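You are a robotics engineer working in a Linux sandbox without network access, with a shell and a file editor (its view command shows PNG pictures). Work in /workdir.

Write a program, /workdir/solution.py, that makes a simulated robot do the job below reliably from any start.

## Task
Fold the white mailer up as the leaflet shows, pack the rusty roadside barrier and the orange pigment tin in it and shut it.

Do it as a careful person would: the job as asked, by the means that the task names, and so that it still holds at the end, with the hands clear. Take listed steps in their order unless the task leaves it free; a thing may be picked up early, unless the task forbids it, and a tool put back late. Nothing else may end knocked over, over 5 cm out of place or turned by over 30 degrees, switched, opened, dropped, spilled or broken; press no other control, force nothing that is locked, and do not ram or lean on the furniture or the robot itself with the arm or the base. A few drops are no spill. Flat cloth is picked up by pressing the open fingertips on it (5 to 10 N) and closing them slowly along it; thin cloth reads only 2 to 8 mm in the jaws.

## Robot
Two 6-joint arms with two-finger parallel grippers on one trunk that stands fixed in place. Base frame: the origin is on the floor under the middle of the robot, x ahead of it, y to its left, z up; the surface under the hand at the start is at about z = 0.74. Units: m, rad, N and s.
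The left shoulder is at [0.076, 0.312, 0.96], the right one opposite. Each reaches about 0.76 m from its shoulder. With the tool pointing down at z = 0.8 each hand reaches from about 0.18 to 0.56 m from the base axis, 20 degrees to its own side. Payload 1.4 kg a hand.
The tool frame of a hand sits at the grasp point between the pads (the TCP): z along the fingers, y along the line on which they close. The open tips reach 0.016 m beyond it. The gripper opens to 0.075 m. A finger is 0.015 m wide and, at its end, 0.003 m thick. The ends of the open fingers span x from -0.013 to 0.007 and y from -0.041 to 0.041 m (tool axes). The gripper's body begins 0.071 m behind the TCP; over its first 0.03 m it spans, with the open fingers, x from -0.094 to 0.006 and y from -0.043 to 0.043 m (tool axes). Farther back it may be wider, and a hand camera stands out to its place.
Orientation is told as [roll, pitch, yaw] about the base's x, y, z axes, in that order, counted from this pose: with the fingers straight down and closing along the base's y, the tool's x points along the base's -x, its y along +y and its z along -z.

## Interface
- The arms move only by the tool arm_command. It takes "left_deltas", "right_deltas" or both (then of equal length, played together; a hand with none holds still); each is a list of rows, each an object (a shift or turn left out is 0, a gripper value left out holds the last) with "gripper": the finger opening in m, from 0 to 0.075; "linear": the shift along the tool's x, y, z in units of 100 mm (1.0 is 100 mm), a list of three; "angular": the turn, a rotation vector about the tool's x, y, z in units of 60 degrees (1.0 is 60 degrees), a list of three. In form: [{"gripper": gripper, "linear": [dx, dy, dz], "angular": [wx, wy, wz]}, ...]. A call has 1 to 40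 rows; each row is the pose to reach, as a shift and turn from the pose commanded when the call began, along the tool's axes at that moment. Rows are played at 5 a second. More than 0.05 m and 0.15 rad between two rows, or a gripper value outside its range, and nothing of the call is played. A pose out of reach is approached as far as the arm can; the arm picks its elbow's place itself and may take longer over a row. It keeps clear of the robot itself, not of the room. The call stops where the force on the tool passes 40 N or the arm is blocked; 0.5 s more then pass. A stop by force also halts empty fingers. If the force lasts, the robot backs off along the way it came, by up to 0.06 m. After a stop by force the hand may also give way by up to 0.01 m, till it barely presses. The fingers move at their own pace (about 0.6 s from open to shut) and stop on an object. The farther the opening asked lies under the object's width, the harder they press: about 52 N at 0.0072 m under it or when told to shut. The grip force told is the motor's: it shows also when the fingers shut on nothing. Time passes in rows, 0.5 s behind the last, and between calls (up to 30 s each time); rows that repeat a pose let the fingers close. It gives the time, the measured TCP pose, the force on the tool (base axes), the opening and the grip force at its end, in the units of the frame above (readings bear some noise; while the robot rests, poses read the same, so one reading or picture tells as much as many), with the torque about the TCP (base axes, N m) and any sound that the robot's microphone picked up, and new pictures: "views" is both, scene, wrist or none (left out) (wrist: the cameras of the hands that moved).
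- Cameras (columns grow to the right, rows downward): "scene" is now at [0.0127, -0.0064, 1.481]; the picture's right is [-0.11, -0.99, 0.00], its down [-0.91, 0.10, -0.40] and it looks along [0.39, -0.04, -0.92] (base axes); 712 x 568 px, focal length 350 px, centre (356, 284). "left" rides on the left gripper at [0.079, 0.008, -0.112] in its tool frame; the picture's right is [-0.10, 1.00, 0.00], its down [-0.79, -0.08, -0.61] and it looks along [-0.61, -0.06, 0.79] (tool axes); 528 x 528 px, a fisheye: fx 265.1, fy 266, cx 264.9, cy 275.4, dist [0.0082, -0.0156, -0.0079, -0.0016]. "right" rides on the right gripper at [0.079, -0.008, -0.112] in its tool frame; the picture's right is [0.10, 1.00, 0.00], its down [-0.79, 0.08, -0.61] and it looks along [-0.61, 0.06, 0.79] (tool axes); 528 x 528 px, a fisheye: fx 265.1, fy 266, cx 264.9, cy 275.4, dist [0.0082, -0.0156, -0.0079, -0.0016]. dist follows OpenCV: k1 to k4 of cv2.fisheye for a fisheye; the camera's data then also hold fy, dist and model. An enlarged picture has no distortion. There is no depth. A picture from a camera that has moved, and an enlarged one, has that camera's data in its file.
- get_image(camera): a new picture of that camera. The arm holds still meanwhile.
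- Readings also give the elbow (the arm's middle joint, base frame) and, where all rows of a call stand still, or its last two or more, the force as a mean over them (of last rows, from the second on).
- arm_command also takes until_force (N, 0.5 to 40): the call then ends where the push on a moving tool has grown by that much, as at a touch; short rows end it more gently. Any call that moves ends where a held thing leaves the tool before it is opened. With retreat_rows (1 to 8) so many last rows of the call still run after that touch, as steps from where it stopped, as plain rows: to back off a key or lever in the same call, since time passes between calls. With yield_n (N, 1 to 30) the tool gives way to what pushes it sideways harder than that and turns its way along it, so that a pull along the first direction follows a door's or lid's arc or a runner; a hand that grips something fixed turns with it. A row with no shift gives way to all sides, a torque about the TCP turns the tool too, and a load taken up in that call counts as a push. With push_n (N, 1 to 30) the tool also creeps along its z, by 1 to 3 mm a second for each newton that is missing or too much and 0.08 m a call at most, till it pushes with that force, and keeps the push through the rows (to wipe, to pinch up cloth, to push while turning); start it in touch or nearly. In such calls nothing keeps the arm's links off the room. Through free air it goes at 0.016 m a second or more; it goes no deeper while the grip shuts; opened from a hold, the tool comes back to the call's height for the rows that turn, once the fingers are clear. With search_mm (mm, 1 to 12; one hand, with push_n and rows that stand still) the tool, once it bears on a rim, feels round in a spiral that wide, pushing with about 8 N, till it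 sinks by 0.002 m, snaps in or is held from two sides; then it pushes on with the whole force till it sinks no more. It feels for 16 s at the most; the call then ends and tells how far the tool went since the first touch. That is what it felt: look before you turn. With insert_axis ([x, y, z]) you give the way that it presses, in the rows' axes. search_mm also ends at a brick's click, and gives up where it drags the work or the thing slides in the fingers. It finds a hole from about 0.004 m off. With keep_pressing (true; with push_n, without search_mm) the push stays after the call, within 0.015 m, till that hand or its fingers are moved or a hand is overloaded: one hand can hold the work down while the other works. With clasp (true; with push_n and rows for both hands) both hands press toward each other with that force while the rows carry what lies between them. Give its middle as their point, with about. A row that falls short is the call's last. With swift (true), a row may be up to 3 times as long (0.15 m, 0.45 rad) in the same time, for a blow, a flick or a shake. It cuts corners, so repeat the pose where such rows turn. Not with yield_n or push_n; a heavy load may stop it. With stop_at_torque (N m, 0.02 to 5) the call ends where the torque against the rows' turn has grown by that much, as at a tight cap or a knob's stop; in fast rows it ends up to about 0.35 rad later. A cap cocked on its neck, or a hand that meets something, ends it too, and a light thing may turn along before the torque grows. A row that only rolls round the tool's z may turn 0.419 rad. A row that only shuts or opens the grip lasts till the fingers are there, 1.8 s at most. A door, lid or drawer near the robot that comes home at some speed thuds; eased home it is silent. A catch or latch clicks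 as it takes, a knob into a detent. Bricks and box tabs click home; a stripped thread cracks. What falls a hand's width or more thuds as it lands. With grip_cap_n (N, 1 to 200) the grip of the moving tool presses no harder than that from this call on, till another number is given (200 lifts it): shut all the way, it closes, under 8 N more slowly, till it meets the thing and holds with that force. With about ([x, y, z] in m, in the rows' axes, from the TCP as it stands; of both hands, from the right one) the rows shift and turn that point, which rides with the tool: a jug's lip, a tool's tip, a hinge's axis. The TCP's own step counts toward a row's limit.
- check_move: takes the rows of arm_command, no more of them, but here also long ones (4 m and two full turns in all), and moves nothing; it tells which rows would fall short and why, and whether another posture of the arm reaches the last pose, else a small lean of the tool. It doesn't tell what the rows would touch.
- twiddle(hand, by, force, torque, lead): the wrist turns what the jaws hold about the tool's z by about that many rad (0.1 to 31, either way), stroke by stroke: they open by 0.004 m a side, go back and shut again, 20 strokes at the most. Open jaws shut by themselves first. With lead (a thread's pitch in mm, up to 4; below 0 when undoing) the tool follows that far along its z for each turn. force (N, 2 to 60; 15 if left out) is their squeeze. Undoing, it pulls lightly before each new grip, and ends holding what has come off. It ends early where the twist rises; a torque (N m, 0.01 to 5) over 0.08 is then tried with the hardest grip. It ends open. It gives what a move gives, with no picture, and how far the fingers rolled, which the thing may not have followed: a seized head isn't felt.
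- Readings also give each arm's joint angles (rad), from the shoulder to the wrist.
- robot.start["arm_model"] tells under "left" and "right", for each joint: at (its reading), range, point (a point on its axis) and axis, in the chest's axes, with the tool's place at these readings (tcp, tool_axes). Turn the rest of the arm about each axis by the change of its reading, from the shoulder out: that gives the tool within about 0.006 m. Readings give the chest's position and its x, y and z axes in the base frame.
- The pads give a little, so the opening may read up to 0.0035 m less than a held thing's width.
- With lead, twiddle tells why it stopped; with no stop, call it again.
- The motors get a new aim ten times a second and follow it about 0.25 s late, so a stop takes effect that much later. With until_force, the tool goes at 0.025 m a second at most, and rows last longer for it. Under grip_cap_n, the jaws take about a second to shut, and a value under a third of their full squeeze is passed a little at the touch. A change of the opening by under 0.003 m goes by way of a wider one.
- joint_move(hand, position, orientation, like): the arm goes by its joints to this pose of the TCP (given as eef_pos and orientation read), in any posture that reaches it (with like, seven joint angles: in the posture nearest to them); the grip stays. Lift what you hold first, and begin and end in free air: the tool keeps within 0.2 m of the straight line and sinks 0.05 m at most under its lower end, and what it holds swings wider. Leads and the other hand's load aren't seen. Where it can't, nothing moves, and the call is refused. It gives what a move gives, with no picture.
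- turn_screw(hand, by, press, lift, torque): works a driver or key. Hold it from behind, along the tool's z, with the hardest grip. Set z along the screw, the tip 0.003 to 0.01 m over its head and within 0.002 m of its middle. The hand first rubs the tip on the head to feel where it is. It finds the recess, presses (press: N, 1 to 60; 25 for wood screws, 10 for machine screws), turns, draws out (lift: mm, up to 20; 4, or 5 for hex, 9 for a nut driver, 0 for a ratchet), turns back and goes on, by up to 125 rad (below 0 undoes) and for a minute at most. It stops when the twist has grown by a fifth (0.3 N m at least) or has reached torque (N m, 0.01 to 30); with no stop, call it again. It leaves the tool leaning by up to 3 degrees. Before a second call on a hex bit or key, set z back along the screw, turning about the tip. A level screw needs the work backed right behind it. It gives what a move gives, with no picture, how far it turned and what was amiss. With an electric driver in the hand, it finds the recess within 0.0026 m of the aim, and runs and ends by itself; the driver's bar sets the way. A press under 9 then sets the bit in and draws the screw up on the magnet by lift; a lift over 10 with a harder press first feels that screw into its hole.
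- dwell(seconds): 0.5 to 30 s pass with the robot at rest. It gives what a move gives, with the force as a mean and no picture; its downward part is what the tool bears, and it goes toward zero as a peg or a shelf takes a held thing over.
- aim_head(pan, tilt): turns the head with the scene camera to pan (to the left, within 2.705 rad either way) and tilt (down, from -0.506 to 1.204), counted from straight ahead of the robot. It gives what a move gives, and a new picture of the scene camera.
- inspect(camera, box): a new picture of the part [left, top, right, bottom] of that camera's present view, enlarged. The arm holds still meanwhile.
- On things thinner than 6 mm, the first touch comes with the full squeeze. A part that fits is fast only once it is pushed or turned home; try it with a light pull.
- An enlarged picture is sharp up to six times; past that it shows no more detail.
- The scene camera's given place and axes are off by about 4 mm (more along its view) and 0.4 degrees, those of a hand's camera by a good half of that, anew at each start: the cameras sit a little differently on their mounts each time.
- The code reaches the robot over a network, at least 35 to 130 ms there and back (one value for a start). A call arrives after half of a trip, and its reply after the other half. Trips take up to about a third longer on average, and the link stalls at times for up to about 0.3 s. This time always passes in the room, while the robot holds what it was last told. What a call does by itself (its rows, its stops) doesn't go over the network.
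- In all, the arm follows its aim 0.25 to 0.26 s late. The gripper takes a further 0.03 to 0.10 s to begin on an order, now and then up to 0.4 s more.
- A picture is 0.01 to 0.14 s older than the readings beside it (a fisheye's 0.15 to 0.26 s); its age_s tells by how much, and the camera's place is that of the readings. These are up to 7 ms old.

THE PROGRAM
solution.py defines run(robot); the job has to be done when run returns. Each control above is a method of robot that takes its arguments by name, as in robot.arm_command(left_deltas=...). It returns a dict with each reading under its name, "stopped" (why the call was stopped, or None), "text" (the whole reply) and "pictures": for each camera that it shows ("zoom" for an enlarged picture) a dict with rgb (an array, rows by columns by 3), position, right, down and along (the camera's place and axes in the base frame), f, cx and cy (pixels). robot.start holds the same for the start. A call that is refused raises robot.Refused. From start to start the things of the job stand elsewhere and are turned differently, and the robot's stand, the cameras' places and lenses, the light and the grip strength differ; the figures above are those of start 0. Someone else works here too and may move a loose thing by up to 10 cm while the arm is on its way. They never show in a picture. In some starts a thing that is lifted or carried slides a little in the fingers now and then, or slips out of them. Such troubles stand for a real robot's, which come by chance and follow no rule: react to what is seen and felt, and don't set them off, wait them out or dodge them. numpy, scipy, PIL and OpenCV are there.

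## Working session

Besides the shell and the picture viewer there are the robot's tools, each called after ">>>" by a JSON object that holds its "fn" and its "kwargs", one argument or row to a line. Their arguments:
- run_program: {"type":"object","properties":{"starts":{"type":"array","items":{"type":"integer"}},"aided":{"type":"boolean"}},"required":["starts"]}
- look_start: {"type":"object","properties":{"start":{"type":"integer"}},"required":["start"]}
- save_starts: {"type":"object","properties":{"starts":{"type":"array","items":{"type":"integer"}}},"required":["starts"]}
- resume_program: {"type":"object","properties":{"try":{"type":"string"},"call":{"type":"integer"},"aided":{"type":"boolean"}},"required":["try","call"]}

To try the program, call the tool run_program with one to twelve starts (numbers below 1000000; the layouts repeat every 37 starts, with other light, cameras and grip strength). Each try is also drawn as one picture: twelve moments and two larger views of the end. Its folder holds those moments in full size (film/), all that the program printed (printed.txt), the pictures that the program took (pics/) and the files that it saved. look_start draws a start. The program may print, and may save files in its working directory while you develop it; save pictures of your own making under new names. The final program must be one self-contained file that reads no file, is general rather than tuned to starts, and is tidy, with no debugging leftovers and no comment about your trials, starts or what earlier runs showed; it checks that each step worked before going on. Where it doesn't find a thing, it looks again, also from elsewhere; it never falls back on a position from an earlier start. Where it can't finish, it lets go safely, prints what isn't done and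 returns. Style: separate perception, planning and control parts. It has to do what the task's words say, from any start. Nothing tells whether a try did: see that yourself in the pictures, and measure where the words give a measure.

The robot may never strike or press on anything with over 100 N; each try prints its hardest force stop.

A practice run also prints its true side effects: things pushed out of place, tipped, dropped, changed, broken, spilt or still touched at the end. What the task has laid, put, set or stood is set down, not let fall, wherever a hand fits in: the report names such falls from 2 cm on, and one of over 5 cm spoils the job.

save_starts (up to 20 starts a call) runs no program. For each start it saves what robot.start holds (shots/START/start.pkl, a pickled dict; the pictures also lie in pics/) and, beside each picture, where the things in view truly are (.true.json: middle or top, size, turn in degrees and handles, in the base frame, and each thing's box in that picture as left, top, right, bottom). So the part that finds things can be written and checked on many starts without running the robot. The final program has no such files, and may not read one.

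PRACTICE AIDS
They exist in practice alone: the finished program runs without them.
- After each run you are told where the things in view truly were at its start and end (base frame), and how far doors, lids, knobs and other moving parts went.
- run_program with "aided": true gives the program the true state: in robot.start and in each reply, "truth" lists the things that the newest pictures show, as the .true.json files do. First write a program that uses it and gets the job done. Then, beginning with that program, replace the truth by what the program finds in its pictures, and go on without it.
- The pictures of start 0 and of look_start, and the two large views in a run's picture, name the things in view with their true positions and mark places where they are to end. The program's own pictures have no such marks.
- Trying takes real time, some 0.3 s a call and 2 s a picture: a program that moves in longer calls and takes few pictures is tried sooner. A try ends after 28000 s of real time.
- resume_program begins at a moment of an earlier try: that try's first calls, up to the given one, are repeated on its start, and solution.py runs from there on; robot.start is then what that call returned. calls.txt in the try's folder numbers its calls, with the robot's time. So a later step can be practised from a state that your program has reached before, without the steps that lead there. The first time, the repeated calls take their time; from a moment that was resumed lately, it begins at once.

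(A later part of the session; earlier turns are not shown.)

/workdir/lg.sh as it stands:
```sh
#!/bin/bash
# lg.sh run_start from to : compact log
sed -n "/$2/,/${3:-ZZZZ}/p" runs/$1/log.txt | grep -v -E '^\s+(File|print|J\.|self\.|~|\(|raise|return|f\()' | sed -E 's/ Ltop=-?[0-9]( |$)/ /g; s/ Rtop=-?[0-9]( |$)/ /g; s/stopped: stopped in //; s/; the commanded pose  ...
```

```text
truly, parts that move: white mailer front wall turns from 90 (shut) to 0 (open) degrees: 0 at the start, 0 to 144.4 on the way, 74.1 at the end; white mailer right front ear turns from 90 (shut) to 0 (open) degrees: -0 at the start, -15 to 121.7 on the way, 76.5 at the end; white mailer left front ear turns from 90 (shut) to 0 (open) degrees: -0 at the start, -14.9 to 136.1 on the way, 75.2 at the end; white mailer right outer wall turns from 90 (shut) to 0 (open) degrees: 0 at the start, -0.2 to 90.4 on the way, 49.5 at the end; white mailer left outer wall turns from 90 (shut) to 0 (open) degrees: 0 at the start, -0.2 to 1 on the way, 0.1 at the end; white mailer right wall top turns from 90 (shut) to 0 (open) degrees: 0 at the start, -0.1 to 17.9 on the way, 6.4 at the end; white mailer back wall turns from 90 (shut) to 0 (open) degrees: -0 at the start, -0.5 to 89.1 on the way, 43.4 at the end; white mailer left wall top turns from 90 (shut) to 0 (open) degrees: 0 at the start, 0 to 12 on the way, 0.5 at the end

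start 16: the program ran to its end; ended at 1300 s after 515 calls; force stops 0; side effects: none; picture: runs/064_start16/film.png
truly, at the start (base frame, m): white mailer middle [0.311, 0.281, 0.741], turned -60.0 degrees; rusty roadside barrier middle [0.243, -0.012, 0.752], turned 108.0 degrees; white mailer inside top [0.315, 0.283, 0.743], turned -60.0 degrees; orange pigment tin middle [0.484, 0.033, 0.749], turned 150.0 degrees; green rag middle [0.277, -0.424, 0.761], its own corners [[0.282, -0.364, 0.742], [0.195, -0.399, 0.742], [0.352, -0.403, 0.764], [0.379, -0.412, 0.741]], 24% lying open; white mailer front wall middle [0.23, 0.233, 0.741], turned to 0.0 degrees (shut 90.0, open 0.0); white mailer left outer wall middle [0.245, 0.394, 0.741], turned to 0.0 degrees (shut 90.0, open 0.0); white mailer left front ear middle [0.169, 0.34, 0.741], turned to -0.0 degrees (shut 90.0, open 0.0); white mailer back wall middle [0.393, 0.328, 0.741], turned to -0.0 degrees (shut 90.0, open 0.0); white mailer left wall top middle [0.227, 0.425, 0.741], turned to 0.0 degrees (shut 90.0, open 0.0); white mailer left back ear middle [0.329, 0.433, 0.741], turned to 0.0 degrees (shut 90.0, open 0.0); white mailer right outer wall middle [0.378, 0.168, 0.741], turned to 0.0 degrees (shut 90.0, open 0.0); white mailer right front ear middle [0.293, 0.128, 0.741], turned to -0.0 degrees (shut 90.0, open 0.0); orange t-shirt middle [0.522, -0.472, 0.784], its own corners (two of the hem, then the upper outer ends) [[0.428, -0.481, 0.743], [0.532, -0.453, 0.742], [0.441, -0.601, 0.752], [0.453, -0.413, 0.741]], the middle of its top edge [0.632, -0.505, 0.745], 12% lying open; white mailer left inner wall middle [0.209, 0.455, 0.741], turned to 0.0 degrees (shut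 90.0, open 0.0); white mailer right back ear middle [0.453, 0.222, 0.741], turned to 0.0 degrees (shut 90.0, open 0.0)
truly, at the end (base frame, m): white mailer middle [0.379, 0.247, 0.741], turned -46.0 degrees; rusty roadside barrier middle [0.269, -0.26, 0.752], turned 168.0 degrees; white mailer inside top [0.382, 0.25, 0.743], turned -46.0 degrees; orange pigment tin middle [0.465, -0.281, 0.749], turned 27.0 degrees; white mailer left back ear middle [0.356, 0.366, 0.782], turned to 75.8 degrees (shut 90.0, open 0.0); white mailer left lid wing middle [0.412, 0.433, 0.829], turned to -0.0 degrees (shut 90.0, open 0.0); white mailer lid middle [0.488, 0.352, 0.828], turned to -1.0 degrees (shut 90.0, open 0.0); white mailer left front ear middle [0.275, 0.292, 0.779], turned to 71.8 degrees (shut 90.0, open 0.0); white mailer left outer wall middle [0.288, 0.342, 0.742], turned to 0.1 degrees (shut 90.0, open 0.0); white mailer back wall middle [0.44, 0.306, 0.764], turned to 44.5 degrees (shut 90.0, open 0.0); white mailer left inner wall middle [0.246, 0.387, 0.764], turned to 44.0 degrees (shut 90.0, open 0.0); white mailer left wall top middle [0.264, 0.368, 0.742], turned to 0.6 degrees (shut 90.0, open 0.0); white mailer right front ear middle [0.417, 0.143, 0.779], turned to 74.9 degrees (shut 90.0, open 0.0); white mailer right inner wall middle [0.465, 0.157, 0.823], turned to 68.3 degrees (shut 90.0, open 0.0); white mailer tuck flap middle [0.535, 0.396, 0.889], turned to -0.0 degrees (shut 90.0, open 0.0); white mailer right wall top middle [0.477, 0.145, 0.794], turned to 6.3 degrees (shut 90.0, open 0.0)
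truly, parts that move: white mailer front wall turns from 90 (shut) to 0 (open) degrees: 0 at the start, 0 to 145.5 on the way, 74.5 at the end; white mailer left outer wall turns from 90 (shut) to 0 (open) degrees: 0 at the start, -0.2 to 1.6 on the way, 0.1 at the end; white mailer left front ear turns from 90 (shut) to 0 (open) degrees: -0 at the start, -16.8 to 129.9 on the way, 71.8 at the end; white mailer back wall turns from 90 (shut) to 0 (open) degrees: -0 at the start, -0.5 to 90.2 on the way, 44.5 at the end; white mailer left wall top turns from 90 (shut) to 0 (open) degrees: 0 at the start, -0.1 to 10.5 on the way, 0.6 at the end; white mailer left back ear turns from 90 (shut) to 0 (open) degrees: 0 at the start, 0 to 95.5 on the way, 75.8 at the end; white mailer right outer wall turns from 90 (shut) to 0 (open) degrees: 0 at the start, -0.2 to 90.4 on the way, 51 at the end; white mailer right front ear turns from 90 (shut) to 0 (open) degrees: -0 at the start, -16.9 to 123.6 on the way, 74.9 at the end
```

```bash
cd /workdir; W=200 ./lg.sh 064_start4 '>> right' | head -50; for s in 0 1 2 3 5 8 9 13 16; do echo "-- $s"; grep -E '\] (up|risen|over) ' runs/064_start$s/log.txt | head -3 | cut -c1-200; done
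```

```text
>> right
plan(2) the floor L 3.7 x=62 y=42 lean_x=-23 lean_y=12 roll=107
[308] look 623/678 front=80 back=34 Lfe=76 Lbe=75 Linner=45 Rfe=77 Rbe=74 Rinner=31 @434,80,-85 | true: Linner=41 437,68,-87
[309] pinned L tip[-60, 40, 2] err[-2, -3, -1] w=0.0 F[1, 0, 20] | front=80 Rfe=77 @437,68,-87
plan(1) the right inner R 0.9 along=-19 out=38 pitch=35 flip=0
[312] look 595/697 front=80 back=33 Lfe=76 Lbe=75 Linner=46 Rfe=76 Rbe=74 Rinner=31 @432,80,-85 | true: Linner=41 437,68,-87
[314] gripped R tip[197, -15, 37] err[5, 3, 4] w=2.2 F[5, -3, 2] | Rinner=51 @439,68,-86
!! call 315  the arm can: row 24 (row 24: the arm would meet the other arm; short by 0.007 m and 0.035 rad)
[315] led R tip[91, -19, 108] err[0, 0, 0] w=2.2 F[5, -3, 3] | front=77 Rfe=84 Rwall=72 @437,69,-87
[318] look 509/578 front=76 back=33 Lfe=76 Lbe=75 Linner=46 Rfe=75 Rbe=74 Rwall=40 Rinner=47 @434,81,-85 | true: Linner=41 437,69,-87
plan(2) the left back ear L 3.1 along=-5 out=29 pitch=32 flip=-1
[324] look 598/682 front=76 back=33 Lfe=76 Lbe=75 Linner=45 Rfe=76 Rbe=74 Rwall=33 Rinner=55 @435,82,-86 | true: Linner=41 437,70,-88
[326] gripped L tip[-99, 78, 49] err[-3, 1, 2] w=2.0 F[-2, -4, 1] | Lbe=88 Rfe=77 Rwall=40 Rinner=46 @437,74,-87 z2 tilt1
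[327] led L tip[-89, 33, 50] err[-2, 4, 2] w=2.2 F[2, 4, 7] | back=68 @428,66,-87
plan(1) the right roll R 3.9 along=14 pitch=40 tilt=56
[330] look 473/664 front=76 back=67 Lfe=76 Lbe=89 Linner=44 Rfe=75 Rbe=74 Rwall=30 Rtop=11 Rinner=57 @425,79,-84 | true: Rinner=42 427,66,-87
[332] up R tip[97, 18, 73] err[0, 1, 1] w=59.8 F[1, 2, -4] | Lbe=90 Rfe=88 Rbe=88 Rwall=86 Rinner=58 @426,67,-87
[333] risen L tip[-90, 27, 42] err[-2, 1, 2] w=2.2 F[-2, 3, 10] |  @426,67,-87
[334] over R tip[84, 19, 54] err[-5, 1, 8] w=30.4 F[0, 0, 7] | back=90 Rfe=90 Rbe=90 Rwall=90 Rtop=15 Rinner=118 @426,68,-87
[336] down R tip[85, 32, 52] err[-2, 16, 38] w=29.0 F[4, -11, 22] | Lbe=87 Rtop=20 Rinner=116 @432,69,-84
[339] narrow R tip[86, 33, 51] err[-9, 17, 38] w=28.2 F[2, -8, 13] | Rtop=21 @432,69,-83
[342] left R tip[88, -4, 127] err[3, 2, -1] w=49.9 F[0, 1, -2] | Rfe=77 Rwall=51 Rinner=68 @432,69,-83
[344] look 184/348 front=85 back=87 Lfe=75 Lbe=97 Linner=44 Rfe=90 Rbe=90 Rwall=91 Rtop=90 Rinner=90 @418,80,-81 | true: Lbe=87 Rfe=77 Rwall=51 Rinner=68 432,69,-83
[344] look 289/389 front=76 back=89 Lfe=76 Lbe=87 Linner=44 Rfe=82 Rbe=85 Rwall=47 Rinner=75 @429,80,-81 | true: Rfe=77 Rinner=68 432,69,-83
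[347] look 441/525 front=76 back=42 Lfe=75 Lbe=75 Linner=44 Rfe=81 Rbe=77 Rwall=75 Rinner=75 @443,78,-85 | true: Rfe=77 Rwall=49 Rinner=68 444,66,-87
plan(2) the left back ear L 0.7 along=0 out=33 pitch=39 flip=-1
[351] look 510/633 front=76 back=42 Lfe=76 Lbe=75 Linner=44 Rfe=80 Rbe=75 Rwall=80 Rinner=76 @442,78,-85 | true: Linner=41 444,66,-87
[353] gripped L tip[-98, 65, 48] err[-2, 1, 0] w=2.2 F[-2, -5, 0] | back=42 Rbe=76 @447,69,-87 z1 tilt1
[354] led L tip[-94, 16, 45] err[-3, -2, 0] w=2.2 F[2, 5, 6] | back=68 @421,66,-86
plan(1) the right roll R 3.9 along=14 pitch=41 tilt=56
[357] look 432/623 front=76 back=67 Lfe=75 Lbe=88 Linner=44 Rfe=78 Rbe=74 Rwall=79 Rinner=74 @418,77,-84 | true: Rwall=49 Rinner=67 420,66,-86
[359] up R tip[88, 37, 98] err[-6, 19, 30] w=59.6 F[2, 2, 3] | Rwall=56 Rtop=12 Rinner=96 @420,65,-86
[360] risen L tip[-91, 27, 36] err[-2, -3, 1] w=2.2 F[-3, 0, 13] | Rbe=86 Rinner=98 @420,65,-86
[361] over R tip[68, 40, 78] err[-20, 22, 31] w=26.8 F[1, 1, 8] | back=88 Rfe=108 Rbe=88 Rwall=71 @420,65,-86
[364] left R tip[72, 1, 154] err[1, 1, 0] w=48.8 F[0, 1, -1] | Rfe=79 Rwall=60 Rinner=68 @420,65,-86
[366] look 155/287 front=86 back=87 lid=-5 flap=4 Lfe=76 Lbe=88 Linner=44 Lwing=-4 Rfe=90 Rbe=90 Rwall=90 Rtop=90 Rinner=90 @403,76,-84 | true: lid=-1 flap=0 Lwing=1 Rinner=68 420,65,-86
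[366] look 275/381 front=74 back=89 Lfe=75 Lbe=89 Linner=44 Rfe=79 Rbe=85 Rwall=49 Rtop=25 Rinner=52 @417,75,-84 | true: Rinner=68 420,65,-86
[369] look 467/539 front=74 back=44 Lfe=75 Lbe=76 Linner=44 Rfe=79 Rbe=77 Rwall=47 Rtop=25 Rinner=52 @442,77,-86 | true: Linner=41 Rinner=68 444,66,-88
plan(2) the left back ear L 0.6 along=1 out=32 pitch=41 flip=-1
[373] look 594/685 front=74 back=43 Lfe=75 Lbe=75 Linner=44 Rfe=76 Rbe=75 Rwall=48 Rtop=25 Rinner=52 @442,78,-86 | true:  444,66,-88
[375] gripped L tip[-97, 67, 48] err[-1, 3, 1] w=2.2 F[-1, -4, 1] | front=75 back=43 Rfe=77 Rbe=76 Rwall=50 @448,68,-88
[376] led L tip[-93, 19, 44] err[-1, 0, 0] w=2.2 F[1, 3, 7] | back=68 @425,63,-85
plan(1) the right roll R 3.9 along=14 pitch=40 tilt=56
[379] look 540/685 front=74 back=67 Lfe=75 Lbe=87 Linner=44 Rfe=78 Rbe=75 Rwall=47 Rtop=24 Rinner=53 @423,75,-84 | true: Rinner=68 425,63,-86
[381] up R tip[91, 26, 92] err[-6, 8, 18] w=59.6 F[1, 0, 2] | Rfe=87 Rbe=87 Rwall=84 @425,63,-85
[382] risen L tip[-92, 26, 36] err[-1, -2, 1] w=2.2 F[1, 4, 9] | Rbe=89 Rwall=82 @425,63,-85
[383] over R tip[84, 31, 71] err[-5, 13, 25] w=27.5 F[3, -4, 13] | Lbe=86 Rfe=91 Rwall=90 Rtop=13 Rinner=94 @427,65,-83
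[386] left R tip[84, -5, 148] err[1, 2, -1] w=49.5 F[-3, 3, -1] | back=89 Rfe=77 Rbe=87 Rwall=58 Rinner=68 @427,64,-83
[388] look 163/324 front=85 back=86 lid=-4 flap=5 Lfe=75 Lbe=87 Linner=44 Lwing=-4 Rfe=90 Rbe=90 Rwall=90 Rtop=90 Rinner=90 @409,74,-81 | true: lid=-1 Lwing=1 Rfe=77 Rinner=68 427,64,-83
[388] look 289/386 front=73 back=89 Lfe=75 Lbe=86 Linner=44 Rfe=80 Rbe=85 Rwall=49 Rtop=26 Rinner=53 @424,75,-81 | true: Rinner=68 427,64,-83
-- 0
  [368] up R tip[96, 16, 81] err[-3, -1, 6] w=59.7 F[1, -1, -3] | Lbe=90 Rfe=86 Rbe=85 Rwall=80 Rtop=4 Rinner=63 @397,76,-86
  [369] risen L tip[-93, 33, 40] err[-5, -4, 0] w=2.3 F[0, 0, 12] | Rbe=88 @398,77,-87
  [370] over R tip[85, 17, 58] err[-4, 0, 12] w=29.0 F[1, -2, 10] | Rfe=90 Rbe=90 Rwall=90 Rtop=13 Rinner=117 @398,78,-87
-- 1
  [477] up R tip[95, 16, 78] err[-3, -1, 4] w=60.3 F[0, 4, -3] | Rfe=85 Rbe=84 Rwall=78 Rtop=6 Rinner=68 @420,66,-87
  [478] risen L tip[-87, 31, 38] err[-7, -1, 4] w=2.3 F[-3, 0, 15] | back=86 Rbe=88 Rwing=-6 @420,66,-87
  [479] over R tip[85, 18, 57] err[-3, 0, 12] w=32.2 F[1, -3, 11] | Rfe=91 Rbe=90 Rwall=90 Rtop=13 Rinner=114 @420,67,-87
-- 2
  [424] up R tip[101, 15, 79] err[1, -3, 2] w=60.2 F[1, 0, -2] | Rfe=88 Rbe=87 Rwall=85 Rtop=6 Rinner=51 @413,78,-84
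  [425] risen L tip[-92, 31, 36] err[-2, -4, 1] w=2.2 F[-1, -1, 15] | Lbe=90 Rbe=89 @413,78,-84
  [426] over R tip[84, 15, 58] err[-4, -2, 12] w=32.4 F[1, -4, 12] | Linner=40 Rfe=91 Rwall=90 Rtop=12 Rinner=112 @413,79,-84
-- 3
  [363] up R tip[99, 19, 79] err[-1, 2, 2] w=60.4 F[2, -1, 0] | Rfe=90 Rbe=90 Rwall=90 Rtop=5 Rinner=45 @414,82,-84
  [364] risen L tip[-93, 30, 40] err[-5, -4, 1] w=2.0 F[-1, 3, 9] |  @416,83,-84
  [365] over R tip[84, 23, 56] err[-5, 5, 10] w=30.4 F[1, -1, 10] | back=88 Rtop=14 Rinner=117 @416,84,-85
-- 5
  [381] up R tip[99, 20, 81] err[-1, 3, 5] w=60.0 F[3, -2, -4] | Rfe=87 Rbe=86 Rwall=82 Rtop=6 Rinner=57 @412,77,-86
  [382] risen L tip[-95, 30, 41] err[-1, -1, 2] w=2.3 F[-1, -3, 14] | Lbe=91 Rbe=88 @414,78,-87
  [383] over R tip[85, 23, 57] err[-4, 5, 11] w=29.8 F[1, -2, 11] | back=87 Rfe=91 Rwall=90 Rtop=13 Rinner=115 @414,79,-87
-- 8
  [359] up R tip[94, 19, 76] err[-3, 2, 4] w=60.5 F[1, 1, 3] | Rfe=87 Rbe=86 Rwall=83 Rtop=5 Rinner=65 @403,72,-86
  [360] risen L tip[-94, 30, 38] err[1, -6, -2] w=2.2 F[0, -1, 12] | Lbe=90 Rbe=89 @403,72,-87
  [361] over R tip[84, 19, 57] err[-5, 2, 11] w=30.1 F[2, -3, 10] | back=88 Rfe=90 Rwall=90 Rtop=13 Rinner=116 @402,74,-87
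-- 9
  [359] up R tip[95, 20, 75] err[-1, 2, 4] w=59.8 F[4, -2, -2] | Rfe=86 Rbe=84 Rwall=78 Rtop=6 Rinner=70 @413,77,-87
  [360] risen L tip[-90, 29, 40] err[-3, -3, 0] w=2.2 F[-2, -4, 16] | back=88 Rbe=88 @413,77,-88
  [361] over R tip[85, 19, 55] err[-4, 2, 9] w=29.2 F[2, -1, 11] | Lbe=93 Rfe=90 Rbe=90 Rwall=90 Rtop=14 Rinner=119 @413,78,-88
-- 13
  [398] up R tip[97, 20, 77] err[-1, 2, 2] w=60.5 F[2, -1, -1] | Rfe=88 Rbe=87 Rwall=85 Rtop=5 Rinner=62 @419,84,-84
  [399] risen L tip[-91, 28, 20] err[-4, -2, 0] w=2.2 F[-1, -2, 13] | back=89 Rbe=89 @419,84,-84
  [400] over R tip[86, 19, 57] err[-3, 2, 11] w=32.6 F[0, -2, 11] | Rfe=91 Rwall=90 Rtop=14 Rinner=115 @419,85,-84
-- 16
  [385] up R tip[99, 19, 77] err[0, 2, 1] w=59.5 F[3, 1, 3] | Rfe=88 Rbe=88 Rwall=85 Rtop=5 Rinner=57 @400,88,-86
  [386] risen L tip[-94, 26, 40] err[-7, -3, 2] w=2.2 F[-1, 1, 12] | Rbe=89 @400,88,-86
  [387] over R tip[85, 21, 56] err[-4, 4, 10] w=31.9 F[5, -5, 11] | back=88 Rfe=90 Rwall=90 Rtop=13 Rinner=115 @400,88,-86
```

```bash
cd /workdir && ls runs/063_start19 | grep -v -E 'look|ov[0-9]' ; ls runs/*.py runs/063* -d | head -20; W=170 ./lg.sh 063_start19 '>> right' '>> pack' | grep -v look | head -60; for s in 4 8; do echo "-- $s"; W=170 ./lg.sh 063_start$s '>> right' | grep -v look | sed -n 8,26p; done
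```

```text
calls.txt
cp_aside.pkl
cp_cal.pkl
cp_edges.pkl
cp_end.pkl
cp_ends.pkl
cp_front.pkl
cp_left.pkl
cp_pack.pkl
cp_right.pkl
cp_shut.pkl
cp_sur.pkl
cp_wings.pkl
film
film.png
log.txt
pics
printed.txt
solution.py
texts.txt
runs/063_start0
runs/063_start1
runs/063_start13
runs/063_start16
runs/063_start19
runs/063_start2
runs/063_start4
runs/063_start6
runs/063_start7
runs/063_start8
>> right
plan(2) the floor L 6.8 x=34 y=50 lean_x=-35 lean_y=13 roll=114
[336] pinned L tip[-30, 47, 2] err[-1, -5, -2] w=0.0 F[0, 1, 21] | front=85 Rfe=79 @411,74,-90
plan(1) the right inner R 0.7 along=-9 out=35 pitch=33 flip=1
[341] gripped R tip[195, -9, 31] err[3, 0, 1] w=2.1 F[3, 0, -2] | Rinner=50 @411,74,-90
!! call 342  the arm can: row 24 (row 24: the arm would meet the other arm; short by 0.008 m and 0.035 rad)
[342] led R tip[97, -7, 103] err[0, 0, 0] w=2.1 F[7, -1, 1] | front=81 Rfe=86 Rwall=75 Rinner=45 @411,75,-90
plan(2) the left back ear L 0.7 along=-3 out=29 pitch=39 flip=-1
[353] gripped L tip[-96, 72, 49] err[0, 0, 2] w=2.1 F[-2, -4, 0] | Lbe=87 Rfe=79 Rwall=34 Rinner=43 @413,75,-90 z1 tilt1
[354] led L tip[-96, 29, 37] err[0, -3, 0] w=2.1 F[0, 1, 11] | back=90 @411,76,-91
plan(1) the right roll R 1.1 along=-13 pitch=25 tilt=56
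[359] rolled R tip[86, -11, 44] err[0, -1, -9] w=35.3 F[2, -1, -1] | front=78 Rfe=81 Rwall=13 Rinner=66 @412,81,-91
[365] seated R tip[100, 24, 12] err[5, 8, 0] w=12.8 F[3, -1, 14] | Rfe=79 Rwall=10 @414,80,-90
[368] squeezed R tip[96, 22, 7] err[1, 6, -3] w=13.1 F[0, 1, 24] | Rfe=87 Rbe=83 Rwall=12 @414,80,-90
[371] squeezed R tip[97, 23, 7] err[2, 7, -2] w=12.6 F[-1, 1, 24] |  @414,80,-90
!! call 373 row 2 (right hand): the held thing left the tool
[374] squeezed R tip[92, 29, 15] err[-1, 0, 0] w=13.4 F[1, 0, 3] | Lbe=89 Rbe=87 @417,80,-91 z2 tilt1
[377] squeezed R tip[91, 20, 7] err[-3, 4, -2] w=12.6 F[-1, 5, 20] | Rfe=85 @414,79,-91
[380] squeezed R tip[93, 19, 8] err[-2, 3, -2] w=13.2 F[-1, 5, 22] | Rbe=85 @413,78,-91
plan(1) the right inner R 441.7 along=-45 out=27 pitch=42 flip=-1
!! STUCK no hand can get at the right inner
!! ASTRAY File "solution.py", line 1993, in set_out
plan(1) the front L 0.0 along=-1 out=35 pitch=0 flip=1
[402] gripped L tip[-3, -67, 41] err[-2, -1, 5] w=2.5 F[-2, -2, 1] | front=81 back=43 Lbe=76 Rfe=78 Rbe=76 @409,75,-92
[403] led L tip[5, -52, 42] err[-1, 0, 6] w=2.5 F[3, 3, 1] | back=41 @423,81,-80
plan(2) the floor L 2.4 x=7 y=50 lean_x=-26 lean_y=12 roll=101
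[410] pinned L tip[-6, 48, 1] err[-3, -3, -3] w=0.0 F[1, 2, 19] |  @424,81,-80
plan(1) the right inner R 1.0 along=-8 out=27 pitch=40 flip=1
[415] gripped R tip[173, -9, 46] err[1, -1, 0] w=2.3 F[1, -1, 0] | Rwall=14 @424,82,-80
[416] led R tip[140, -8, 83] err[-1, 0, 4] w=2.2 F[-6, 8, -2] | front=79 Rwall=49 Rinner=56 @423,82,-80
plan(2) the left back ear L 0.2 along=7 out=31 pitch=48 flip=-0
[426] gripped L tip[-96, 61, 47] err[0, 0, 5] w=2.0 F[-1, -2, 0] | Lbe=88 Rwall=40 Rinner=57 @426,82,-80 z2 tilt1
[427] led L tip[-96, 27, 30] err[0, -3, 3] w=2.1 F[1, 3, 9] | back=89 Rbe=83 @425,83,-80
plan(1) the right roll R 0.0 along=4 pitch=35 tilt=56
[432] rolled R tip[84, 6, 52] err[-2, -2, -2] w=34.5 F[4, -3, 2] | Rfe=90 Rbe=90 Rwall=90 Rinner=123 @424,84,-80
!! call 433 row 2 (right hand): the held thing left the tool
[439] seated R tip[89, 29, 30] err[-6, 12, 17] w=12.5 F[2, -2, 14] | Lbe=86 Rtop=52 @435,92,-76 z1 tilt1
!! call 440 row 2 (right hand): the held thing left the tool
!! call 441 row 20 (right hand): the held thing left the tool
!! call 442 row 26 (right hand): the arm was blocked
[444] squeezed R tip[89, 30, 25] err[-1, 0, 0] w=13.5 F[2, -2, 1] | Rtop=60 Rinner=115 @436,93,-76 z2 tilt1
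!! call 445 row 26 (right hand): the arm was blocked
!! call 446 row 26 (right hand): the arm was blocked
!! call 447 row 26 (right hand): the arm was blocked
[449] squeezed R tip[87, 29, 24] err[-1, -1, 0] w=11.1 F[3, -1, 3] | Rtop=65 Rinner=114 @436,95,-77 z2 tilt1
!! call 450 row 26 (right hand): the arm was blocked
!! call 451 row 26 (right hand): the arm was blocked
!! call 452 row 26 (right hand): the arm was blocked
[454] squeezed R tip[86, 27, 23] err[-1, -1, 0] w=13.2 F[3, -2, 3] | Lbe=87 Rtop=74 Rinner=105 @435,96,-77 z2 tilt1
!! call 455 row 26 (right hand): the arm was blocked
!! call 456 row 25 (right hand): the arm was blocked
!! call 457 row 25 (right hand): the arm was blocked
[459] squeezed R tip[86, 26, 21] err[-1, -1, 0] w=13.2 F[1, 0, 3] | Rtop=87 Rinner=92 @434,96,-77
!! call 460 row 25 (right hand): the arm was blocked
!! call 461 row 25 (right hand): the arm was blocked
!! call 462 row 25 (right hand): the arm was blocked
[464] squeezed R tip[85, 25, 21] err[-1, -1, 0] w=13.2 F[3, -1, 2] |  @434,96,-77
== right call 470 t=1129 real=2500
>> left
plan(1) the front L 0.0 along=0 out=34 pitch=0 flip=0
-- 4
plan(2) the left back ear L 0.7 along=-3 out=29 pitch=39 flip=-1
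[358] gripped L tip[-96, 75, 50] err[0, 3, 4] w=2.2 F[-2, -3, -1] | Lbe=88 Rfe=78 Rbe=76 Rwall=41 Rinner=43 @432,72,-84 z2 tilt1
[359] led L tip[-93, 38, 43] err[2, 5, 5] w=2.2 F[-1, 0, 14] | back=90 Lbe=92 Rbe=83 @435,76,-88
plan(1) the right roll R 0.0 along=-1 pitch=33 tilt=56
[364] rolled R tip[86, 0, 55] err[0, -3, 2] w=27.9 F[5, -3, 2] | Rfe=90 Rbe=90 Rwall=90 Rtop=11 Rinner=126 @434,77,-88
[370] seated R tip[93, 23, 27] err[-2, 7, 15] w=13.2 F[0, -1, 16] | Lbe=89 Rtop=52 Rinner=123 @443,79,-84
!! call 371 row 9 (right hand): the held thing left the tool
[374] squeezed R tip[97, 20, 17] err[1, 4, 7] w=12.8 F[2, 0, 26] | Rtop=68 Rinner=109 @445,79,-84
[377] squeezed R tip[95, 21, 16] err[0, 5, 6] w=16.3 F[2, -1, 28] | Rfe=91 Rtop=73 Rinner=99 @445,79,-84
[380] squeezed R tip[95, 20, 15] err[0, 4, 6] w=15.8 F[0, -2, 27] |  @445,79,-84
[383] squeezed R tip[94, 20, 16] err[-1, 3, 6] w=15.4 F[2, -1, 27] | Rinner=101 @445,79,-83
[386] squeezed R tip[94, 20, 16] err[-1, 4, 6] w=15.2 F[3, -1, 27] | Rtop=71 @445,80,-83
plan(1) the right roll R 0.0 along=0 pitch=32 tilt=56
[395] rolled R tip[87, 0, 47] err[1, -4, -7] w=35.2 F[2, -1, 1] | Lbe=93 Rfe=89 Rwall=87 Rtop=47 Rinner=91 @437,78,-88
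!! call 399 row 3 (right hand): the held thing left the tool
[402] seated R tip[95, 12, 17] err[0, -4, 6] w=12.3 F[1, -4, 22] | Rwall=90 Rtop=69 Rinner=108 @439,80,-87
[405] squeezed R tip[97, 8, 10] err[2, -7, 1] w=13.4 F[3, -5, 31] | Rfe=91 @439,80,-86
[408] squeezed R tip[98, 9, 10] err[2, -7, 1] w=13.4 F[3, -5, 31] |  @439,80,-86
[411] squeezed R tip[97, 9, 11] err[2, -6, 1] w=13.2 F[2, -3, 30] |  @439,80,-86
-- 8
plan(2) the left back ear L 0.9 along=-4 out=32 pitch=37 flip=-0
[396] gripped L tip[-99, 71, 47] err[-3, 0, -3] w=2.2 F[-1, -3, 1] | Lbe=88 Rfe=77 Rbe=76 Rwall=46 Rinner=32 @414,88,-88 z2 tilt2
[397] led L tip[-101, 27, 34] err[-5, -2, -5] w=2.2 F[0, 3, 9] | back=88 Lbe=91 @404,93,-90
plan(1) the right roll R 0.0 along=-28 pitch=26 tilt=56
[402] rolled R tip[85, -33, 46] err[-1, -8, -7] w=34.8 F[5, -2, 0] | Rfe=86 Rwall=17 Rinner=25 @404,93,-90
[408] seated R tip[99, 3, 12] err[4, -12, 1] w=11.9 F[3, -5, 20] |  @404,93,-89
[411] squeezed R tip[103, 1, 5] err[7, -15, -4] w=13.0 F[1, -4, 29] | Rfe=84 @404,93,-89
[414] squeezed R tip[103, 1, 5] err[7, -14, -4] w=13.2 F[1, -4, 30] |  @404,93,-89
[417] squeezed R tip[104, 2, 6] err[8, -13, -3] w=13.0 F[1, -4, 29] | Rwall=15 @404,93,-89
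[420] squeezed R tip[102, 16, 9] err[6, 0, 0] w=13.4 F[2, 0, 26] | Rfe=82 Rbe=66 Rwall=1 @404,93,-89
[423] squeezed R tip[102, 16, 8] err[7, 0, -1] w=13.0 F[2, 0, 26] |  @404,93,-89
plan(1) the right inner R 535.7 along=43 out=25 pitch=45 flip=0
!! STUCK no hand can get at the right inner
!! ASTRAY File "solution.py", line 1993, in set_out
plan(1) the front L 0.0 along=1 out=34 pitch=0 flip=0
[443] gripped L tip[-1, -65, 33] err[-2, 0, -3] w=2.2 F[1, 2, 2] | front=84 back=40 Lfe=58 Lbe=76 Rfe=77 Rbe=63 Rwall=11 @389,91,-84
[444] led L tip[18, -43, 34] err[-1, -1, -2] w=2.2 F[2, 2, 2] |  @413,81,-78
plan(2) the floor L 0.0 x=60 y=50 lean_x=-0 lean_y=2 roll=91
[451] pinned L tip[-64, 48, 1] err[-5, -2, -1] w=0.0 F[-2, -2, 22] |  @413,81,-78ls: cannot access 'runs/*.py': No such file or directory
```

```bash
cd /workdir && grep -n "^def roll_stroke" -A32 runs/063_start19/solution.py; grep -n "    def roll(" -A34 runs/063_start19/solution.py; W=170 ./lg.sh 063_start19 '>> left' '>> pack' | grep -v look | tail -14; grep -E '\] (rolled|seated|squeezed)' runs/047_*/log.txt runs/048_*/log.txt | cut -c1-190 | head -50
```

```text
1158:def roll_stroke(mailer, side, along, pitch, tilt, seat=15.0, press=27.0):
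1159-    """Pushes a side wall up and its inner wall over with one fingertip, while the other comes to back the wall.
1160-
1161-    Then the hand slides down till its body bears on the roll, whose tabs go home at a light squeeze.
1162-    """
1163-    wall, top, roll = (f"{side} {part}" for part in ("wall", "top", "inner"))
1164-    touch = wall, top, roll, side + " front ear", side + " back ear"
1165-    flip = 1 if side == "right" else -1
1166-    low, rest = mailer[wall], mailer[roll]
1167-
1168-    def step(raised, rolled, lean, opening, out=39, push=(0, 0)):
1169-        over = max(rolled - 140, 0) * 2.25
1170-        state = mailer.folded({wall: raised, top: over, roll: rolled - over})
1171-        return Step(state.on(roll, along, out, -1.5), flat_on(state, wall, pitch, flip, 90 - lean - raised),
1172-                    vector(5, flip * opening / 2, 16), opening, state, touch,
1173-                    push[0] * mailer.way(-flip, 0) - push[1] * UP, 0.05)
1174-    home = mailer.folded({wall: 90, top: 90, roll: 90})
1175-
1176-    def seated(height, force=0.0, opening=12):
1177-        return Step(home.on(wall, seat - 63.5, 66.5 + height, 3.2), flat_on(home, wall, 46.5, flip), (3, 0, -71),
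1178-                    opening, home, (*touch, "floor", "table", *(name + "!" for name in (*touch, "front"))),
1179-                    -force * UP, 0.03)
1180-    return {"reach": drawn_back(step(low, rest, tilt, 20, 17), (45, 28, 12, 0), 20),
1181-            "over": [step(low + 18, rest + 4, tilt, 20, 18, (1.5, 0)), step(low / 3 + 46, rest + 8, tilt, 34, 26, (1.5, 0)),
1182-                     step(70, rest + 10, tilt / 2 + 23, 48, 33, (1.5, 0)), step(83, rest / 2 + 42, 45, 60, 38, (1.5, 0.5)),
1183-                     step(88, 92, 34, 51, push=(2, 1.5)), step(88, 110, 16, 42, push=(2, 3)),
1184-                     step(88, 128, 0, 35, push=(1.5, 3.5))],
1185-            "home": [step(89, total, 0, opening, push=(1.5, 4)) for total, opening in ((145, 27), (162, 19), (175, 13))],
1186-            "seat": [seated(14, 3), seated(3, 4), seated(2, press / 2), seated(0, press)],
1187-            "leave": [seated(height, opening=26) for height in (8, 40, 85)]}
1188-
1189-
1190-def leading_corner(R, way):
2110:    def roll(self, plan, side):
2111-        """Rolls a side in and sees whether it stays."""
2112-        hand, stroke = plan.hand, self.approach(plan)
2113-        wall, top, inner = (f"{side} {part}" for part in ("wall", "top", "inner"))
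2114-        self.hands.follow(hand, stroke["reach"])
2115-        for part in ([[s] for s in stroke["over"]] if EACH else [stroke["over"]]):
2116-            self.hands.follow(hand, part, grip_cap_n=25)
2117-            tell(self, hand, "rolled")
2118-        if self.hands[hand].lag() < 0.02 and self.seat(hand, stroke):
2119-            self.hands.insist(hand, stroke["leave"], grip_cap_n=200)
2120-            self.mailer = stroke["leave"][-1].mailer.folded({"back": 90, side + " front ear": 90, side + " back ear": 90})
2121-            self.look(hand)
2122-        else:
2123-            self.mailer = stroke["leave"][-1].mailer
2124-            self.withdraw(hand)
2125-            self.mailer = self.mailer.folded({wall: 48, top: 20, inner: 72})
2126-            self.look(hand, unsure={wall: (0, 92), inner: (35, 115), top: (0, 92)})
2127-
2128-    def close(self, plan, unsure):
2129-        """Plays a stroke on the lid and looks at these creases."""
2130-        hand, stroke = plan.hand, self.approach(plan)
2131-        self.hands.follow(hand, stroke["reach"])
2132-        for steps in ([[s] for s in stroke["close"]] if EACH else [stroke["close"]]):
2133-            self.hands.follow(hand, steps)
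2134-            tell(self, hand, "close")
2135-        snap(self)
2136-        self.hands.follow(hand, stroke["leave"])
2137-        self.mailer = stroke["leave"][-1].mailer
2138-        self.look(hand, unsure=unsure)
2139-
2140-    def tuck(self, plan):
2141-        hand, stroke = plan.hand, self.approach(plan)
2142-        self.hands.follow(hand, stroke["reach"])
2143-        reached = self.hands.steer(hand, stroke["close"])
2144-        self.hands[hand].trim = np.zeros(6)
--
2369:        def roll():
2370-            if self.mailer[wall] < 15:
2371-                self.lift_side(side)
2372-                if not self.mailer.latched(other(side)):
2373-                    self.let_go()
2374-            if self.mailer.latched(other(side)) and not self.holding:
2375-                self.pin(self.hold_for(*((clamp, roll_move(side)) for clamp in CLAMPS)))
2376-            elif not self.holding:
2377-                self.prop(self.hold_for((prop_move, roll_move(side)), back=89))
2378-            self.roll(self.plan(roll_move(side)), side)
2379-        self.achieve(f"the {wall} doesn't lock", lambda: self.mailer.latched(side), roll, 4)
2380-        self.let_go()
2381-
2382-    def crease(self, name, move, enough):
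2383-        self.achieve(f"the {name} doesn't stay bent", lambda: self.mailer[name] > enough,
2384-                     lambda: self.bend(self.reach(move), name))
2385-
2386-    def flatten_wing(self, side):
2387-        """Pinches a wing against the lid, from where it springs back square."""
2388-        wing = side + " wing"
2389-
2390-        def flatten():
2391-            if not self.holding:
2392-                self.pin(self.hold_for((front_clamp_move, wing_flat_move(side))))
2393-            self.close(self.plan(wing_flat_move(side)), {wing: (35, 115)})
2394-        self.achieve(f"the {wing} doesn't stay square", lambda: self.mailer[wing] > 86, flatten, 3)
2395-        self.let_go()
2396-
2397-    def shut(self):
2398-        """Tucks the flap in and presses the lid home; a lid that came down with its flap outside is led up again."""
2399-        def tuck():
2400-            if self.mailer.ajar < 70:
2401-                self.bend(self.reach(reopen_move()), "lid", "flap")
2402-            self.crease("flap", flap_move(110), 45)
2403-            self.pin(self.hold_for(*((backstop_move, tuck_move(hand)) for hand in HANDS)))
[514] squeezed L tip[-94, 16, 11] err[1, 0, 2] w=13.0 F[0, -5, 28] | Linner=109 @448,28,-97
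[517] squeezed L tip[-93, 16, 11] err[2, 0, 1] w=13.0 F[-2, -4, 28] |  @448,28,-97
[520] squeezed L tip[-93, 16, 11] err[2, 0, 1] w=12.9 F[-1, -4, 27] |  @448,28,-97
[523] squeezed L tip[-93, 16, 10] err[2, 0, 1] w=13.0 F[-2, -3, 27] |  @448,28,-97
plan(1) the left roll L 0.0 along=16 pitch=37 tilt=56
[532] rolled L tip[-84, 10, 46] err[2, -9, -8] w=35.0 F[-1, -1, 2] | Lwall=87 Ltop=46 Linner=93 @447,28,-96
[538] seated L tip[-94, 12, 16] err[1, -4, 5] w=11.9 F[0, -6, 21] | Lwall=90 Ltop=69 Linner=108 @448,28,-97
[541] squeezed L tip[-93, 9, 10] err[2, -7, 1] w=13.0 F[-2, -6, 29] |  @448,28,-97
[544] squeezed L tip[-93, 10, 10] err[2, -6, 1] w=12.6 F[0, -6, 29] |  @448,27,-97
[547] squeezed L tip[-94, 9, 9] err[1, -7, 0] w=13.0 F[-1, -5, 29] |  @448,27,-97
[550] squeezed L tip[-94, 9, 8] err[1, -7, -1] w=12.6 F[1, -3, 27] | Ltop=89 Linner=91 @448,27,-97
[553] squeezed L tip[-94, 8, 7] err[1, -7, -2] w=12.6 F[1, -4, 26] |  @448,27,-97
== left call 559 t=1297 real=2877
>> pack
runs/047_start2/log.txt:  [346] rolled R tip[165, 10, 61] err[2, 2, 3] w=19.7 F[1, 1, -3] | front=83 back=90 Lfe=80 Lbe=88 Linner=44 Rfe=81 Rbe=86 Rwall=40 Rtop=3 Rinner=52 @400,79,-80
runs/047_start2/log.txt:  [347] rolled R tip[149, 10, 76] err[2, 2, 4] w=33.5 F[1, 1, -2] | Rwall=53 @400,79,-80
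runs/047_start2/log.txt:  [348] rolled R tip[124, 15, 87] err[3, 7, 8] w=47.5 F[2, -1, -4] | Rfe=83 Rbe=88 Rwall=61 Rtop=5 Rinner=63 @400,79,-80
runs/047_start2/log.txt:  [349] rolled R tip[101, 15, 82] err[3, 7, 7] w=59.7 F[3, -1, -3] | Rfe=86 Rwall=72 Rinner=70 @400,79,-80
runs/047_start2/log.txt:  [350] rolled R tip[84, 14, 71] err[-1, 6, 7] w=50.8 F[1, 0, 1] | Rfe=89 Rbe=90 Rwall=89 Rtop=7 Rinner=74 @400,79,-80
runs/047_start2/log.txt:  [351] rolled R tip[82, 12, 63] err[-2, 4, 3] w=42.1 F[4, -1, 3] | Rtop=10 Rinner=96 @400,79,-80
runs/047_start2/log.txt:  [352] rolled R tip[84, 10, 53] err[-1, 2, -1] w=34.6 F[3, -1, 3] | Rinner=122 @400,79,-80
runs/047_start2/log.txt:  [359] seated R tip[94, 21, 22] err[-1, 5, 10] w=11.9 F[1, -2, 19] | Rtop=64 Rinner=113 @404,78,-79
runs/047_start2/log.txt:  [362] squeezed R tip[96, 18, 14] err[1, 2, 4] w=13.0 F[0, -2, 28] | Rtop=70 Rinner=109 @404,78,-78
runs/047_start2/log.txt:  [365] squeezed R tip[97, 18, 13] err[2, 2, 4] w=13.0 F[0, -2, 27] | Rtop=80 Rinner=99 @404,78,-78
runs/048_start2/log.txt:  [395] rolled L tip[-143, -9, 71] err[2, 0, 1] w=20.0 F[-2, 2, -3] | Lfe=83 Lbe=83 Lwall=57 Linner=46 @408,78,-80
runs/048_start2/log.txt:  [396] rolled L tip[-136, -9, 74] err[2, -1, 1] w=34.0 F[-1, 0, -1] | Lwall=62 @408,78,-80
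runs/048_start2/log.txt:  [397] rolled L tip[-118, -9, 80] err[1, 0, 1] w=48.1 F[-2, 0, 1] | Lfe=86 Lbe=86 Lwall=71 Linner=54 @408,77,-80
runs/048_start2/log.txt:  [398] rolled L tip[-96, -7, 76] err[1, 1, 2] w=59.9 F[-2, -1, 0] | Lfe=88 Lbe=88 Lwall=82 Ltop=5 Linner=63 @408,77,-80
runs/048_start2/log.txt:  [399] rolled L tip[-79, -7, 66] err[4, 2, 3] w=51.0 F[-3, -3, 2] | Lfe=90 Lbe=90 Lwall=90 Ltop=8 Linner=78 @408,77,-80
runs/048_start2/log.txt:  [400] rolled L tip[-79, -7, 60] err[4, 1, 1] w=42.1 F[-2, -2, 1] | Ltop=10 Linner=99 @408,77,-80
runs/048_start2/log.txt:  [401] rolled L tip[-81, -7, 51] err[4, 1, -2] w=34.3 F[-4, -3, 1] | Linner=122 @408,77,-80
runs/048_start2/log.txt:  [408] seated L tip[-90, 13, 20] err[4, -3, 9] w=11.9 F[-3, -8, 25] | Ltop=69 Linner=108 @412,75,-82
runs/048_start2/log.txt:  [413] squeezed L tip[-87, 19, 23] err[1, 0, 0] w=12.7 F[-1, -1, 5] | Ltop=67 @416,72,-83
runs/048_start2/log.txt:  [417] squeezed L tip[-83, 22, 23] err[3, 1, 1] w=13.0 F[-2, 0, 4] |  @418,70,-84
runs/048_start2/log.txt:  [420] squeezed L tip[-86, 20, 17] err[8, 4, 7] w=14.6 F[-2, -3, 35] | Ltop=70 Linner=105 @418,69,-84
runs/048_start2/log.txt:  [424] squeezed L tip[-86, 22, 16] err[9, 5, 6] w=13.0 F[1, -1, 29] | Ltop=87 Linner=94 Rtop=80 Rinner=101 @419,68,-84
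runs/048_start2/log.txt:  [427] squeezed L tip[-86, 22, 15] err[8, 5, 5] w=13.2 F[1, -1, 30] | Ltop=88 Linner=91 @419,68,-84
```

```bash
cd /workdir && ls runs/064_start4/pics | tail -40 | tr '\n' ' '; grep -n "^#33[2-9]" -A3 runs/064_start4/texts.txt | cut -c1-260 | head -30; cat runs/064_start4/calls.txt | sed -n 325,345p | cut -c1-150
```

```text
435_right.json 435_right.png 436_zoom.json 436_zoom.png 438_left.json 438_left.png 439_zoom.json 439_zoom.png 442_left.json 442_left.png 443_zoom.json 443_zoom.png 448_right.json 448_right.png 449_zoom.json 449_zoom.png 463_right.json 463_right.png 464_zoom.json 464_zoom.png 466_left.json 466_left.png 467_zoom.json 467_zoom.png 470_left.json 470_left.png 471_zoom.json 471_zoom.png 477_right.json 477_right.png 478_zoom.json 478_zoom.png 491_right.json 491_right.png 492_zoom.json 492_zoom.png 494_left.json 494_left.png 495_zoom.json 495_zoom.png 4978:#332 arm_command {'grip_cap_n': 25, 'right_deltas': 12}
4979-time: 798.9
4980-left_eef_pos: [0.4565, 0.1565, 0.8088]
4981-left_orientation: [-0.026, -0.681, 0.082]
--
5000:#333 arm_command {'left_deltas': 6}
5001-time: 800.7
5002-left_eef_pos: [0.4311, 0.1544, 0.7991]
5003-left_orientation: [-0.053, -1.037, 0.105]
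--
5022:#334 arm_command {'right_deltas': 12}
5023-time: 803.8
5024-left_eef_pos: [0.4308, 0.1548, 0.799]
5025-left_orientation: [-0.049, -1.037, 0.103]
--
5044:#335 arm_command {'right_deltas': 4}
5045-time: 805.1
5046-left_eef_pos: [0.4308, 0.1555, 0.7987]
5047-left_orientation: [-0.045, -1.038, 0.103]
--
5066:#336 arm_command {'right_deltas': 2}
5067-time: 806.1
5068-left_eef_pos: [0.4313, 0.1582, 0.7988]
5069-left_orientation: [-0.04, -1.039, 0.108]
--
5088:#337 arm_command {'right_deltas': 3}
5089-time: 807.3
5090-left_eef_pos: [0.4313, 0.1582, 0.7988]
5091-left_orientation: [-0.04, -1.039, 0.108]
--
325 777.8 s arm_command
326 778.8 s arm_command
327 785.2 s arm_command
328 792.8 s arm_command
329 792.9 s get_image
330 793.0 s inspect
331 795.9 s arm_command
332 798.9 s arm_command
333 800.7 s arm_command
334 803.8 s arm_command
335 805.1 s arm_command
336 806.1 s arm_command
337 807.3 s arm_command
338 808.4 s arm_command
339 809.4 s arm_command
340 811.1 s arm_command
341 812.5 s arm_command
342 814.5 s arm_command
343 814.5 s get_image
344 814.6 s inspect
345 824.9 s arm_command
```

```bash
cd /workdir && awk '/^#33[2-9]/{print} /^#34[0-9]/{exit} f&&/right_(grip_width|finger_force|force)/{printf "%s  ", $0} /^#332/{f=1} /right_finger_force/&&f{print ""}' runs/064_start4/texts.txt | cut -c1-200; grep "==" runs/064_start*/log.txt | grep front; W=200 ./lg.sh 064_start6 '>> ends' | tail -22;  W=200 ./lg.sh 064_start7 '>> right' | tail -32
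```

```text
#332 arm_command {'grip_cap_n': 25, 'right_deltas': 12}
right_force: [2.0, -1.0, -4.4]  right_grip_width: 0.0598  right_finger_force: 0.2  
#333 arm_command {'left_deltas': 6}
right_force: [-0.4, -1.1, -0.4]  right_grip_width: 0.0598  right_finger_force: 0.1  
#334 arm_command {'right_deltas': 12}
right_force: [0.0, -0.1, 7.5]  right_grip_width: 0.0304  right_finger_force: 20.2  
#335 arm_command {'right_deltas': 4}
right_force: [-9.8, -6.7, 19.3]  right_grip_width: 0.0293  right_finger_force: 19.3  
#336 arm_command {'right_deltas': 2}
right_force: [-10.2, -5.3, 21.8]  right_grip_width: 0.029  right_finger_force: 18.7  
#337 arm_command {'right_deltas': 3}
right_force: [-10.9, -8.1, 18.0]  right_grip_width: 0.0286  right_finger_force: 17.0  
#338 arm_command {'right_deltas': 2}
right_force: [-9.6, -2.6, 14.3]  right_grip_width: 0.0282  right_finger_force: 9.8  
#339 arm_command {'grip_cap_n': 6, 'right_deltas': 2}
right_force: [-7.8, -2.5, 13.0]  right_grip_width: 0.0282  right_finger_force: 10.0  
runs/064_start0/log.txt:== front call 333 t=812 real=1697
runs/064_start1/log.txt:== front call 395 t=907 real=1895
runs/064_start13/log.txt:== front call 287 t=710 real=1531
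runs/064_start16/log.txt:== front call 358 t=880 real=1875
runs/064_start2/log.txt:== front call 343 t=808 real=1682
runs/064_start3/log.txt:== front call 336 t=812 real=1636
runs/064_start4/log.txt:== front call 305 t=722 real=1470
runs/064_start5/log.txt:== front call 309 t=722 real=1470
runs/064_start7/log.txt:== front call 369 t=928 real=2232
runs/064_start8/log.txt:== front call 332 t=799 real=1592
runs/064_start9/log.txt:== front call 332 t=798 real=1577
[280] led L tip[-80, -76, 24] err[2, 1, -1] w=2.1 F[0, 0, 2] | front=53 @385,269,-41
[283] look 470/499 front=48 back=35 Lbe=75 Linner=38 Rbe=76 Rinner=34 @379,271,-40 | true: Linner=34 385,269,-41
plan(12) the left inner L 11.9 along=40 out=38 pitch=-9 flip=-0
[286] look 742/776 front=47 back=35 Lbe=75 Linner=36 Rbe=75 Rinner=34 @379,274,-40 | true:  385,269,-41
[288] gripped L tip[-184, 38, 35] err[5, -2, 0] w=2.1 F[-1, 2, -1] | front=47 back=34 Linner=52 @396,265,-39
[289] led L tip[-82, 62, 32] err[0, -1, 0] w=2.1 F[-2, -6, 1] | Linner=49 @332,173,-88
[292] look 670/767 front=47 back=33 Lbe=75 Linner=46 Rbe=74 Rinner=33 @326,176,-88 | true: Linner=42 332,173,-88
!! STUCK the mailer has no free way to where the hands reach it
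!! ASTRAY File "solution.py", line 2318, in slide
[296] look 403/425 front=47 back=33 Lbe=75 Linner=46 Rbe=74 Rinner=34 @326,176,-88 | true: Linner=42 332,173,-88
!! STUCK the mailer has no free way to where the hands reach it
!! ASTRAY File "solution.py", line 2318, in slide
[302] look 404/425 front=47 back=33 Lbe=75 Linner=46 Rbe=74 Rinner=34 @326,176,-88 | true: Linner=42 332,173,-88
!! STUCK the mailer has no free way to where the hands reach it
!! ASTRAY File "solution.py", line 2318, in slide
[308] look 402/425 front=47 back=33 Lbe=75 Linner=45 Rbe=74 Rinner=35 @326,176,-88 | true:  332,173,-88
!! STUCK the mailer has no free way to where the hands reach it
!! ASTRAY File "solution.py", line 2318, in slide
[314] look 412/425 front=47 back=33 Lbe=76 Linner=50 Rbe=74 Rinner=31 @326,176,-88 | true: Linner=42 332,173,-88
Traceback (most recent call last):
sol.Stuck: the mailer can't be slid to where the hands reach it

>> right
plan(2) the floor L 0.0 x=44 y=46 lean_x=-0 lean_y=-0 roll=125
[372] look 636/673 front=79 back=33 Lfe=76 Lbe=74 Linner=46 Rfe=77 Rbe=74 Rinner=43 @362,252,-67 | true:  377,232,-70
[373] pinned L tip[-46, 41, 0] err[-3, -5, -2] w=0.0 F[0, -1, 21] | front=80 Rfe=78 @377,232,-70
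plan(1) the right inner R 5.0 along=-45 out=30 pitch=45 flip=0
[376] look 499/614 front=79 back=33 Lfe=77 Lbe=75 Linner=47 Rfe=77 Rbe=74 Rinner=43 @361,250,-67 | true:  377,232,-70
[378] gripped R tip[189, -48, 26] err[1, -3, 1] w=2.2 F[1, -1, 0] | Rinner=51 @378,232,-70
[379] led R tip[153, -48, 82] err[2, -3, 0] w=2.2 F[-2, 5, -1] | front=76 Rwall=40 Rinner=47 @378,232,-70
[382] look 495/584 front=76 back=33 Lfe=76 Lbe=74 Linner=46 Rfe=77 Rbe=75 Rwall=35 Rinner=44 @362,250,-67 | true:  378,232,-70
plan(2) the left back ear L 0.2 along=8 out=37 pitch=49 flip=-1
[387] look 697/728 front=76 back=33 Lfe=76 Lbe=74 Linner=46 Rfe=77 Rbe=75 Rwall=34 Rinner=43 @362,252,-67 | true:  378,232,-70
[389] gripped L tip[-98, 61, 47] err[-2, -1, 1] w=2.0 F[-1, -2, 1] | Lbe=88 Rwall=35 Rinner=41 @378,233,-70 z1 tilt1
[391] led L tip[91, 44, 38] err[-16, -2, 0] w=2.0 F[3, 5, 7] | back=67 lid=-2 Lbe=101 @403,85,-98
plan(1) the right roll R 3.9 along=14 pitch=39 tilt=56
[394] look 102/654 front=78 back=66 Lfe=76 Lbe=90 Linner=46 Rfe=81 Rbe=72 Rwall=30 Rinner=46 @414,53,-85 | true: Lbe=101 Rwall=40 Rinner=41 403,85,-98
!! ASTRAY File "solution.py", line 1949, in look
[405] look 453/460 front=76 back=37 Lfe=74 Lbe=75 Linner=43 Rfe=78 Rbe=75 Rwall=33 Rinner=43 @372,246,-66 | true:  386,227,-69
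^^^^^^^^^^^^^^^^^^^^^^^^^^^^^^^^^^^^^^^^^^^^^^^^^^^^^^^^^^^^^^^^^^^^^^^^^^^^^^^^^^^^^^^^^^^
def fa2(s): print('  !! ASTRAY',(['']*3+traceback.format_exc().strip().split('\n'))[-3].strip()[-60:]); ASTRAYS.append(1); assert len(ASTRAYS)<=RECOVER; return fa(s)
sol.Stuck: the tin isn't to be seen
```

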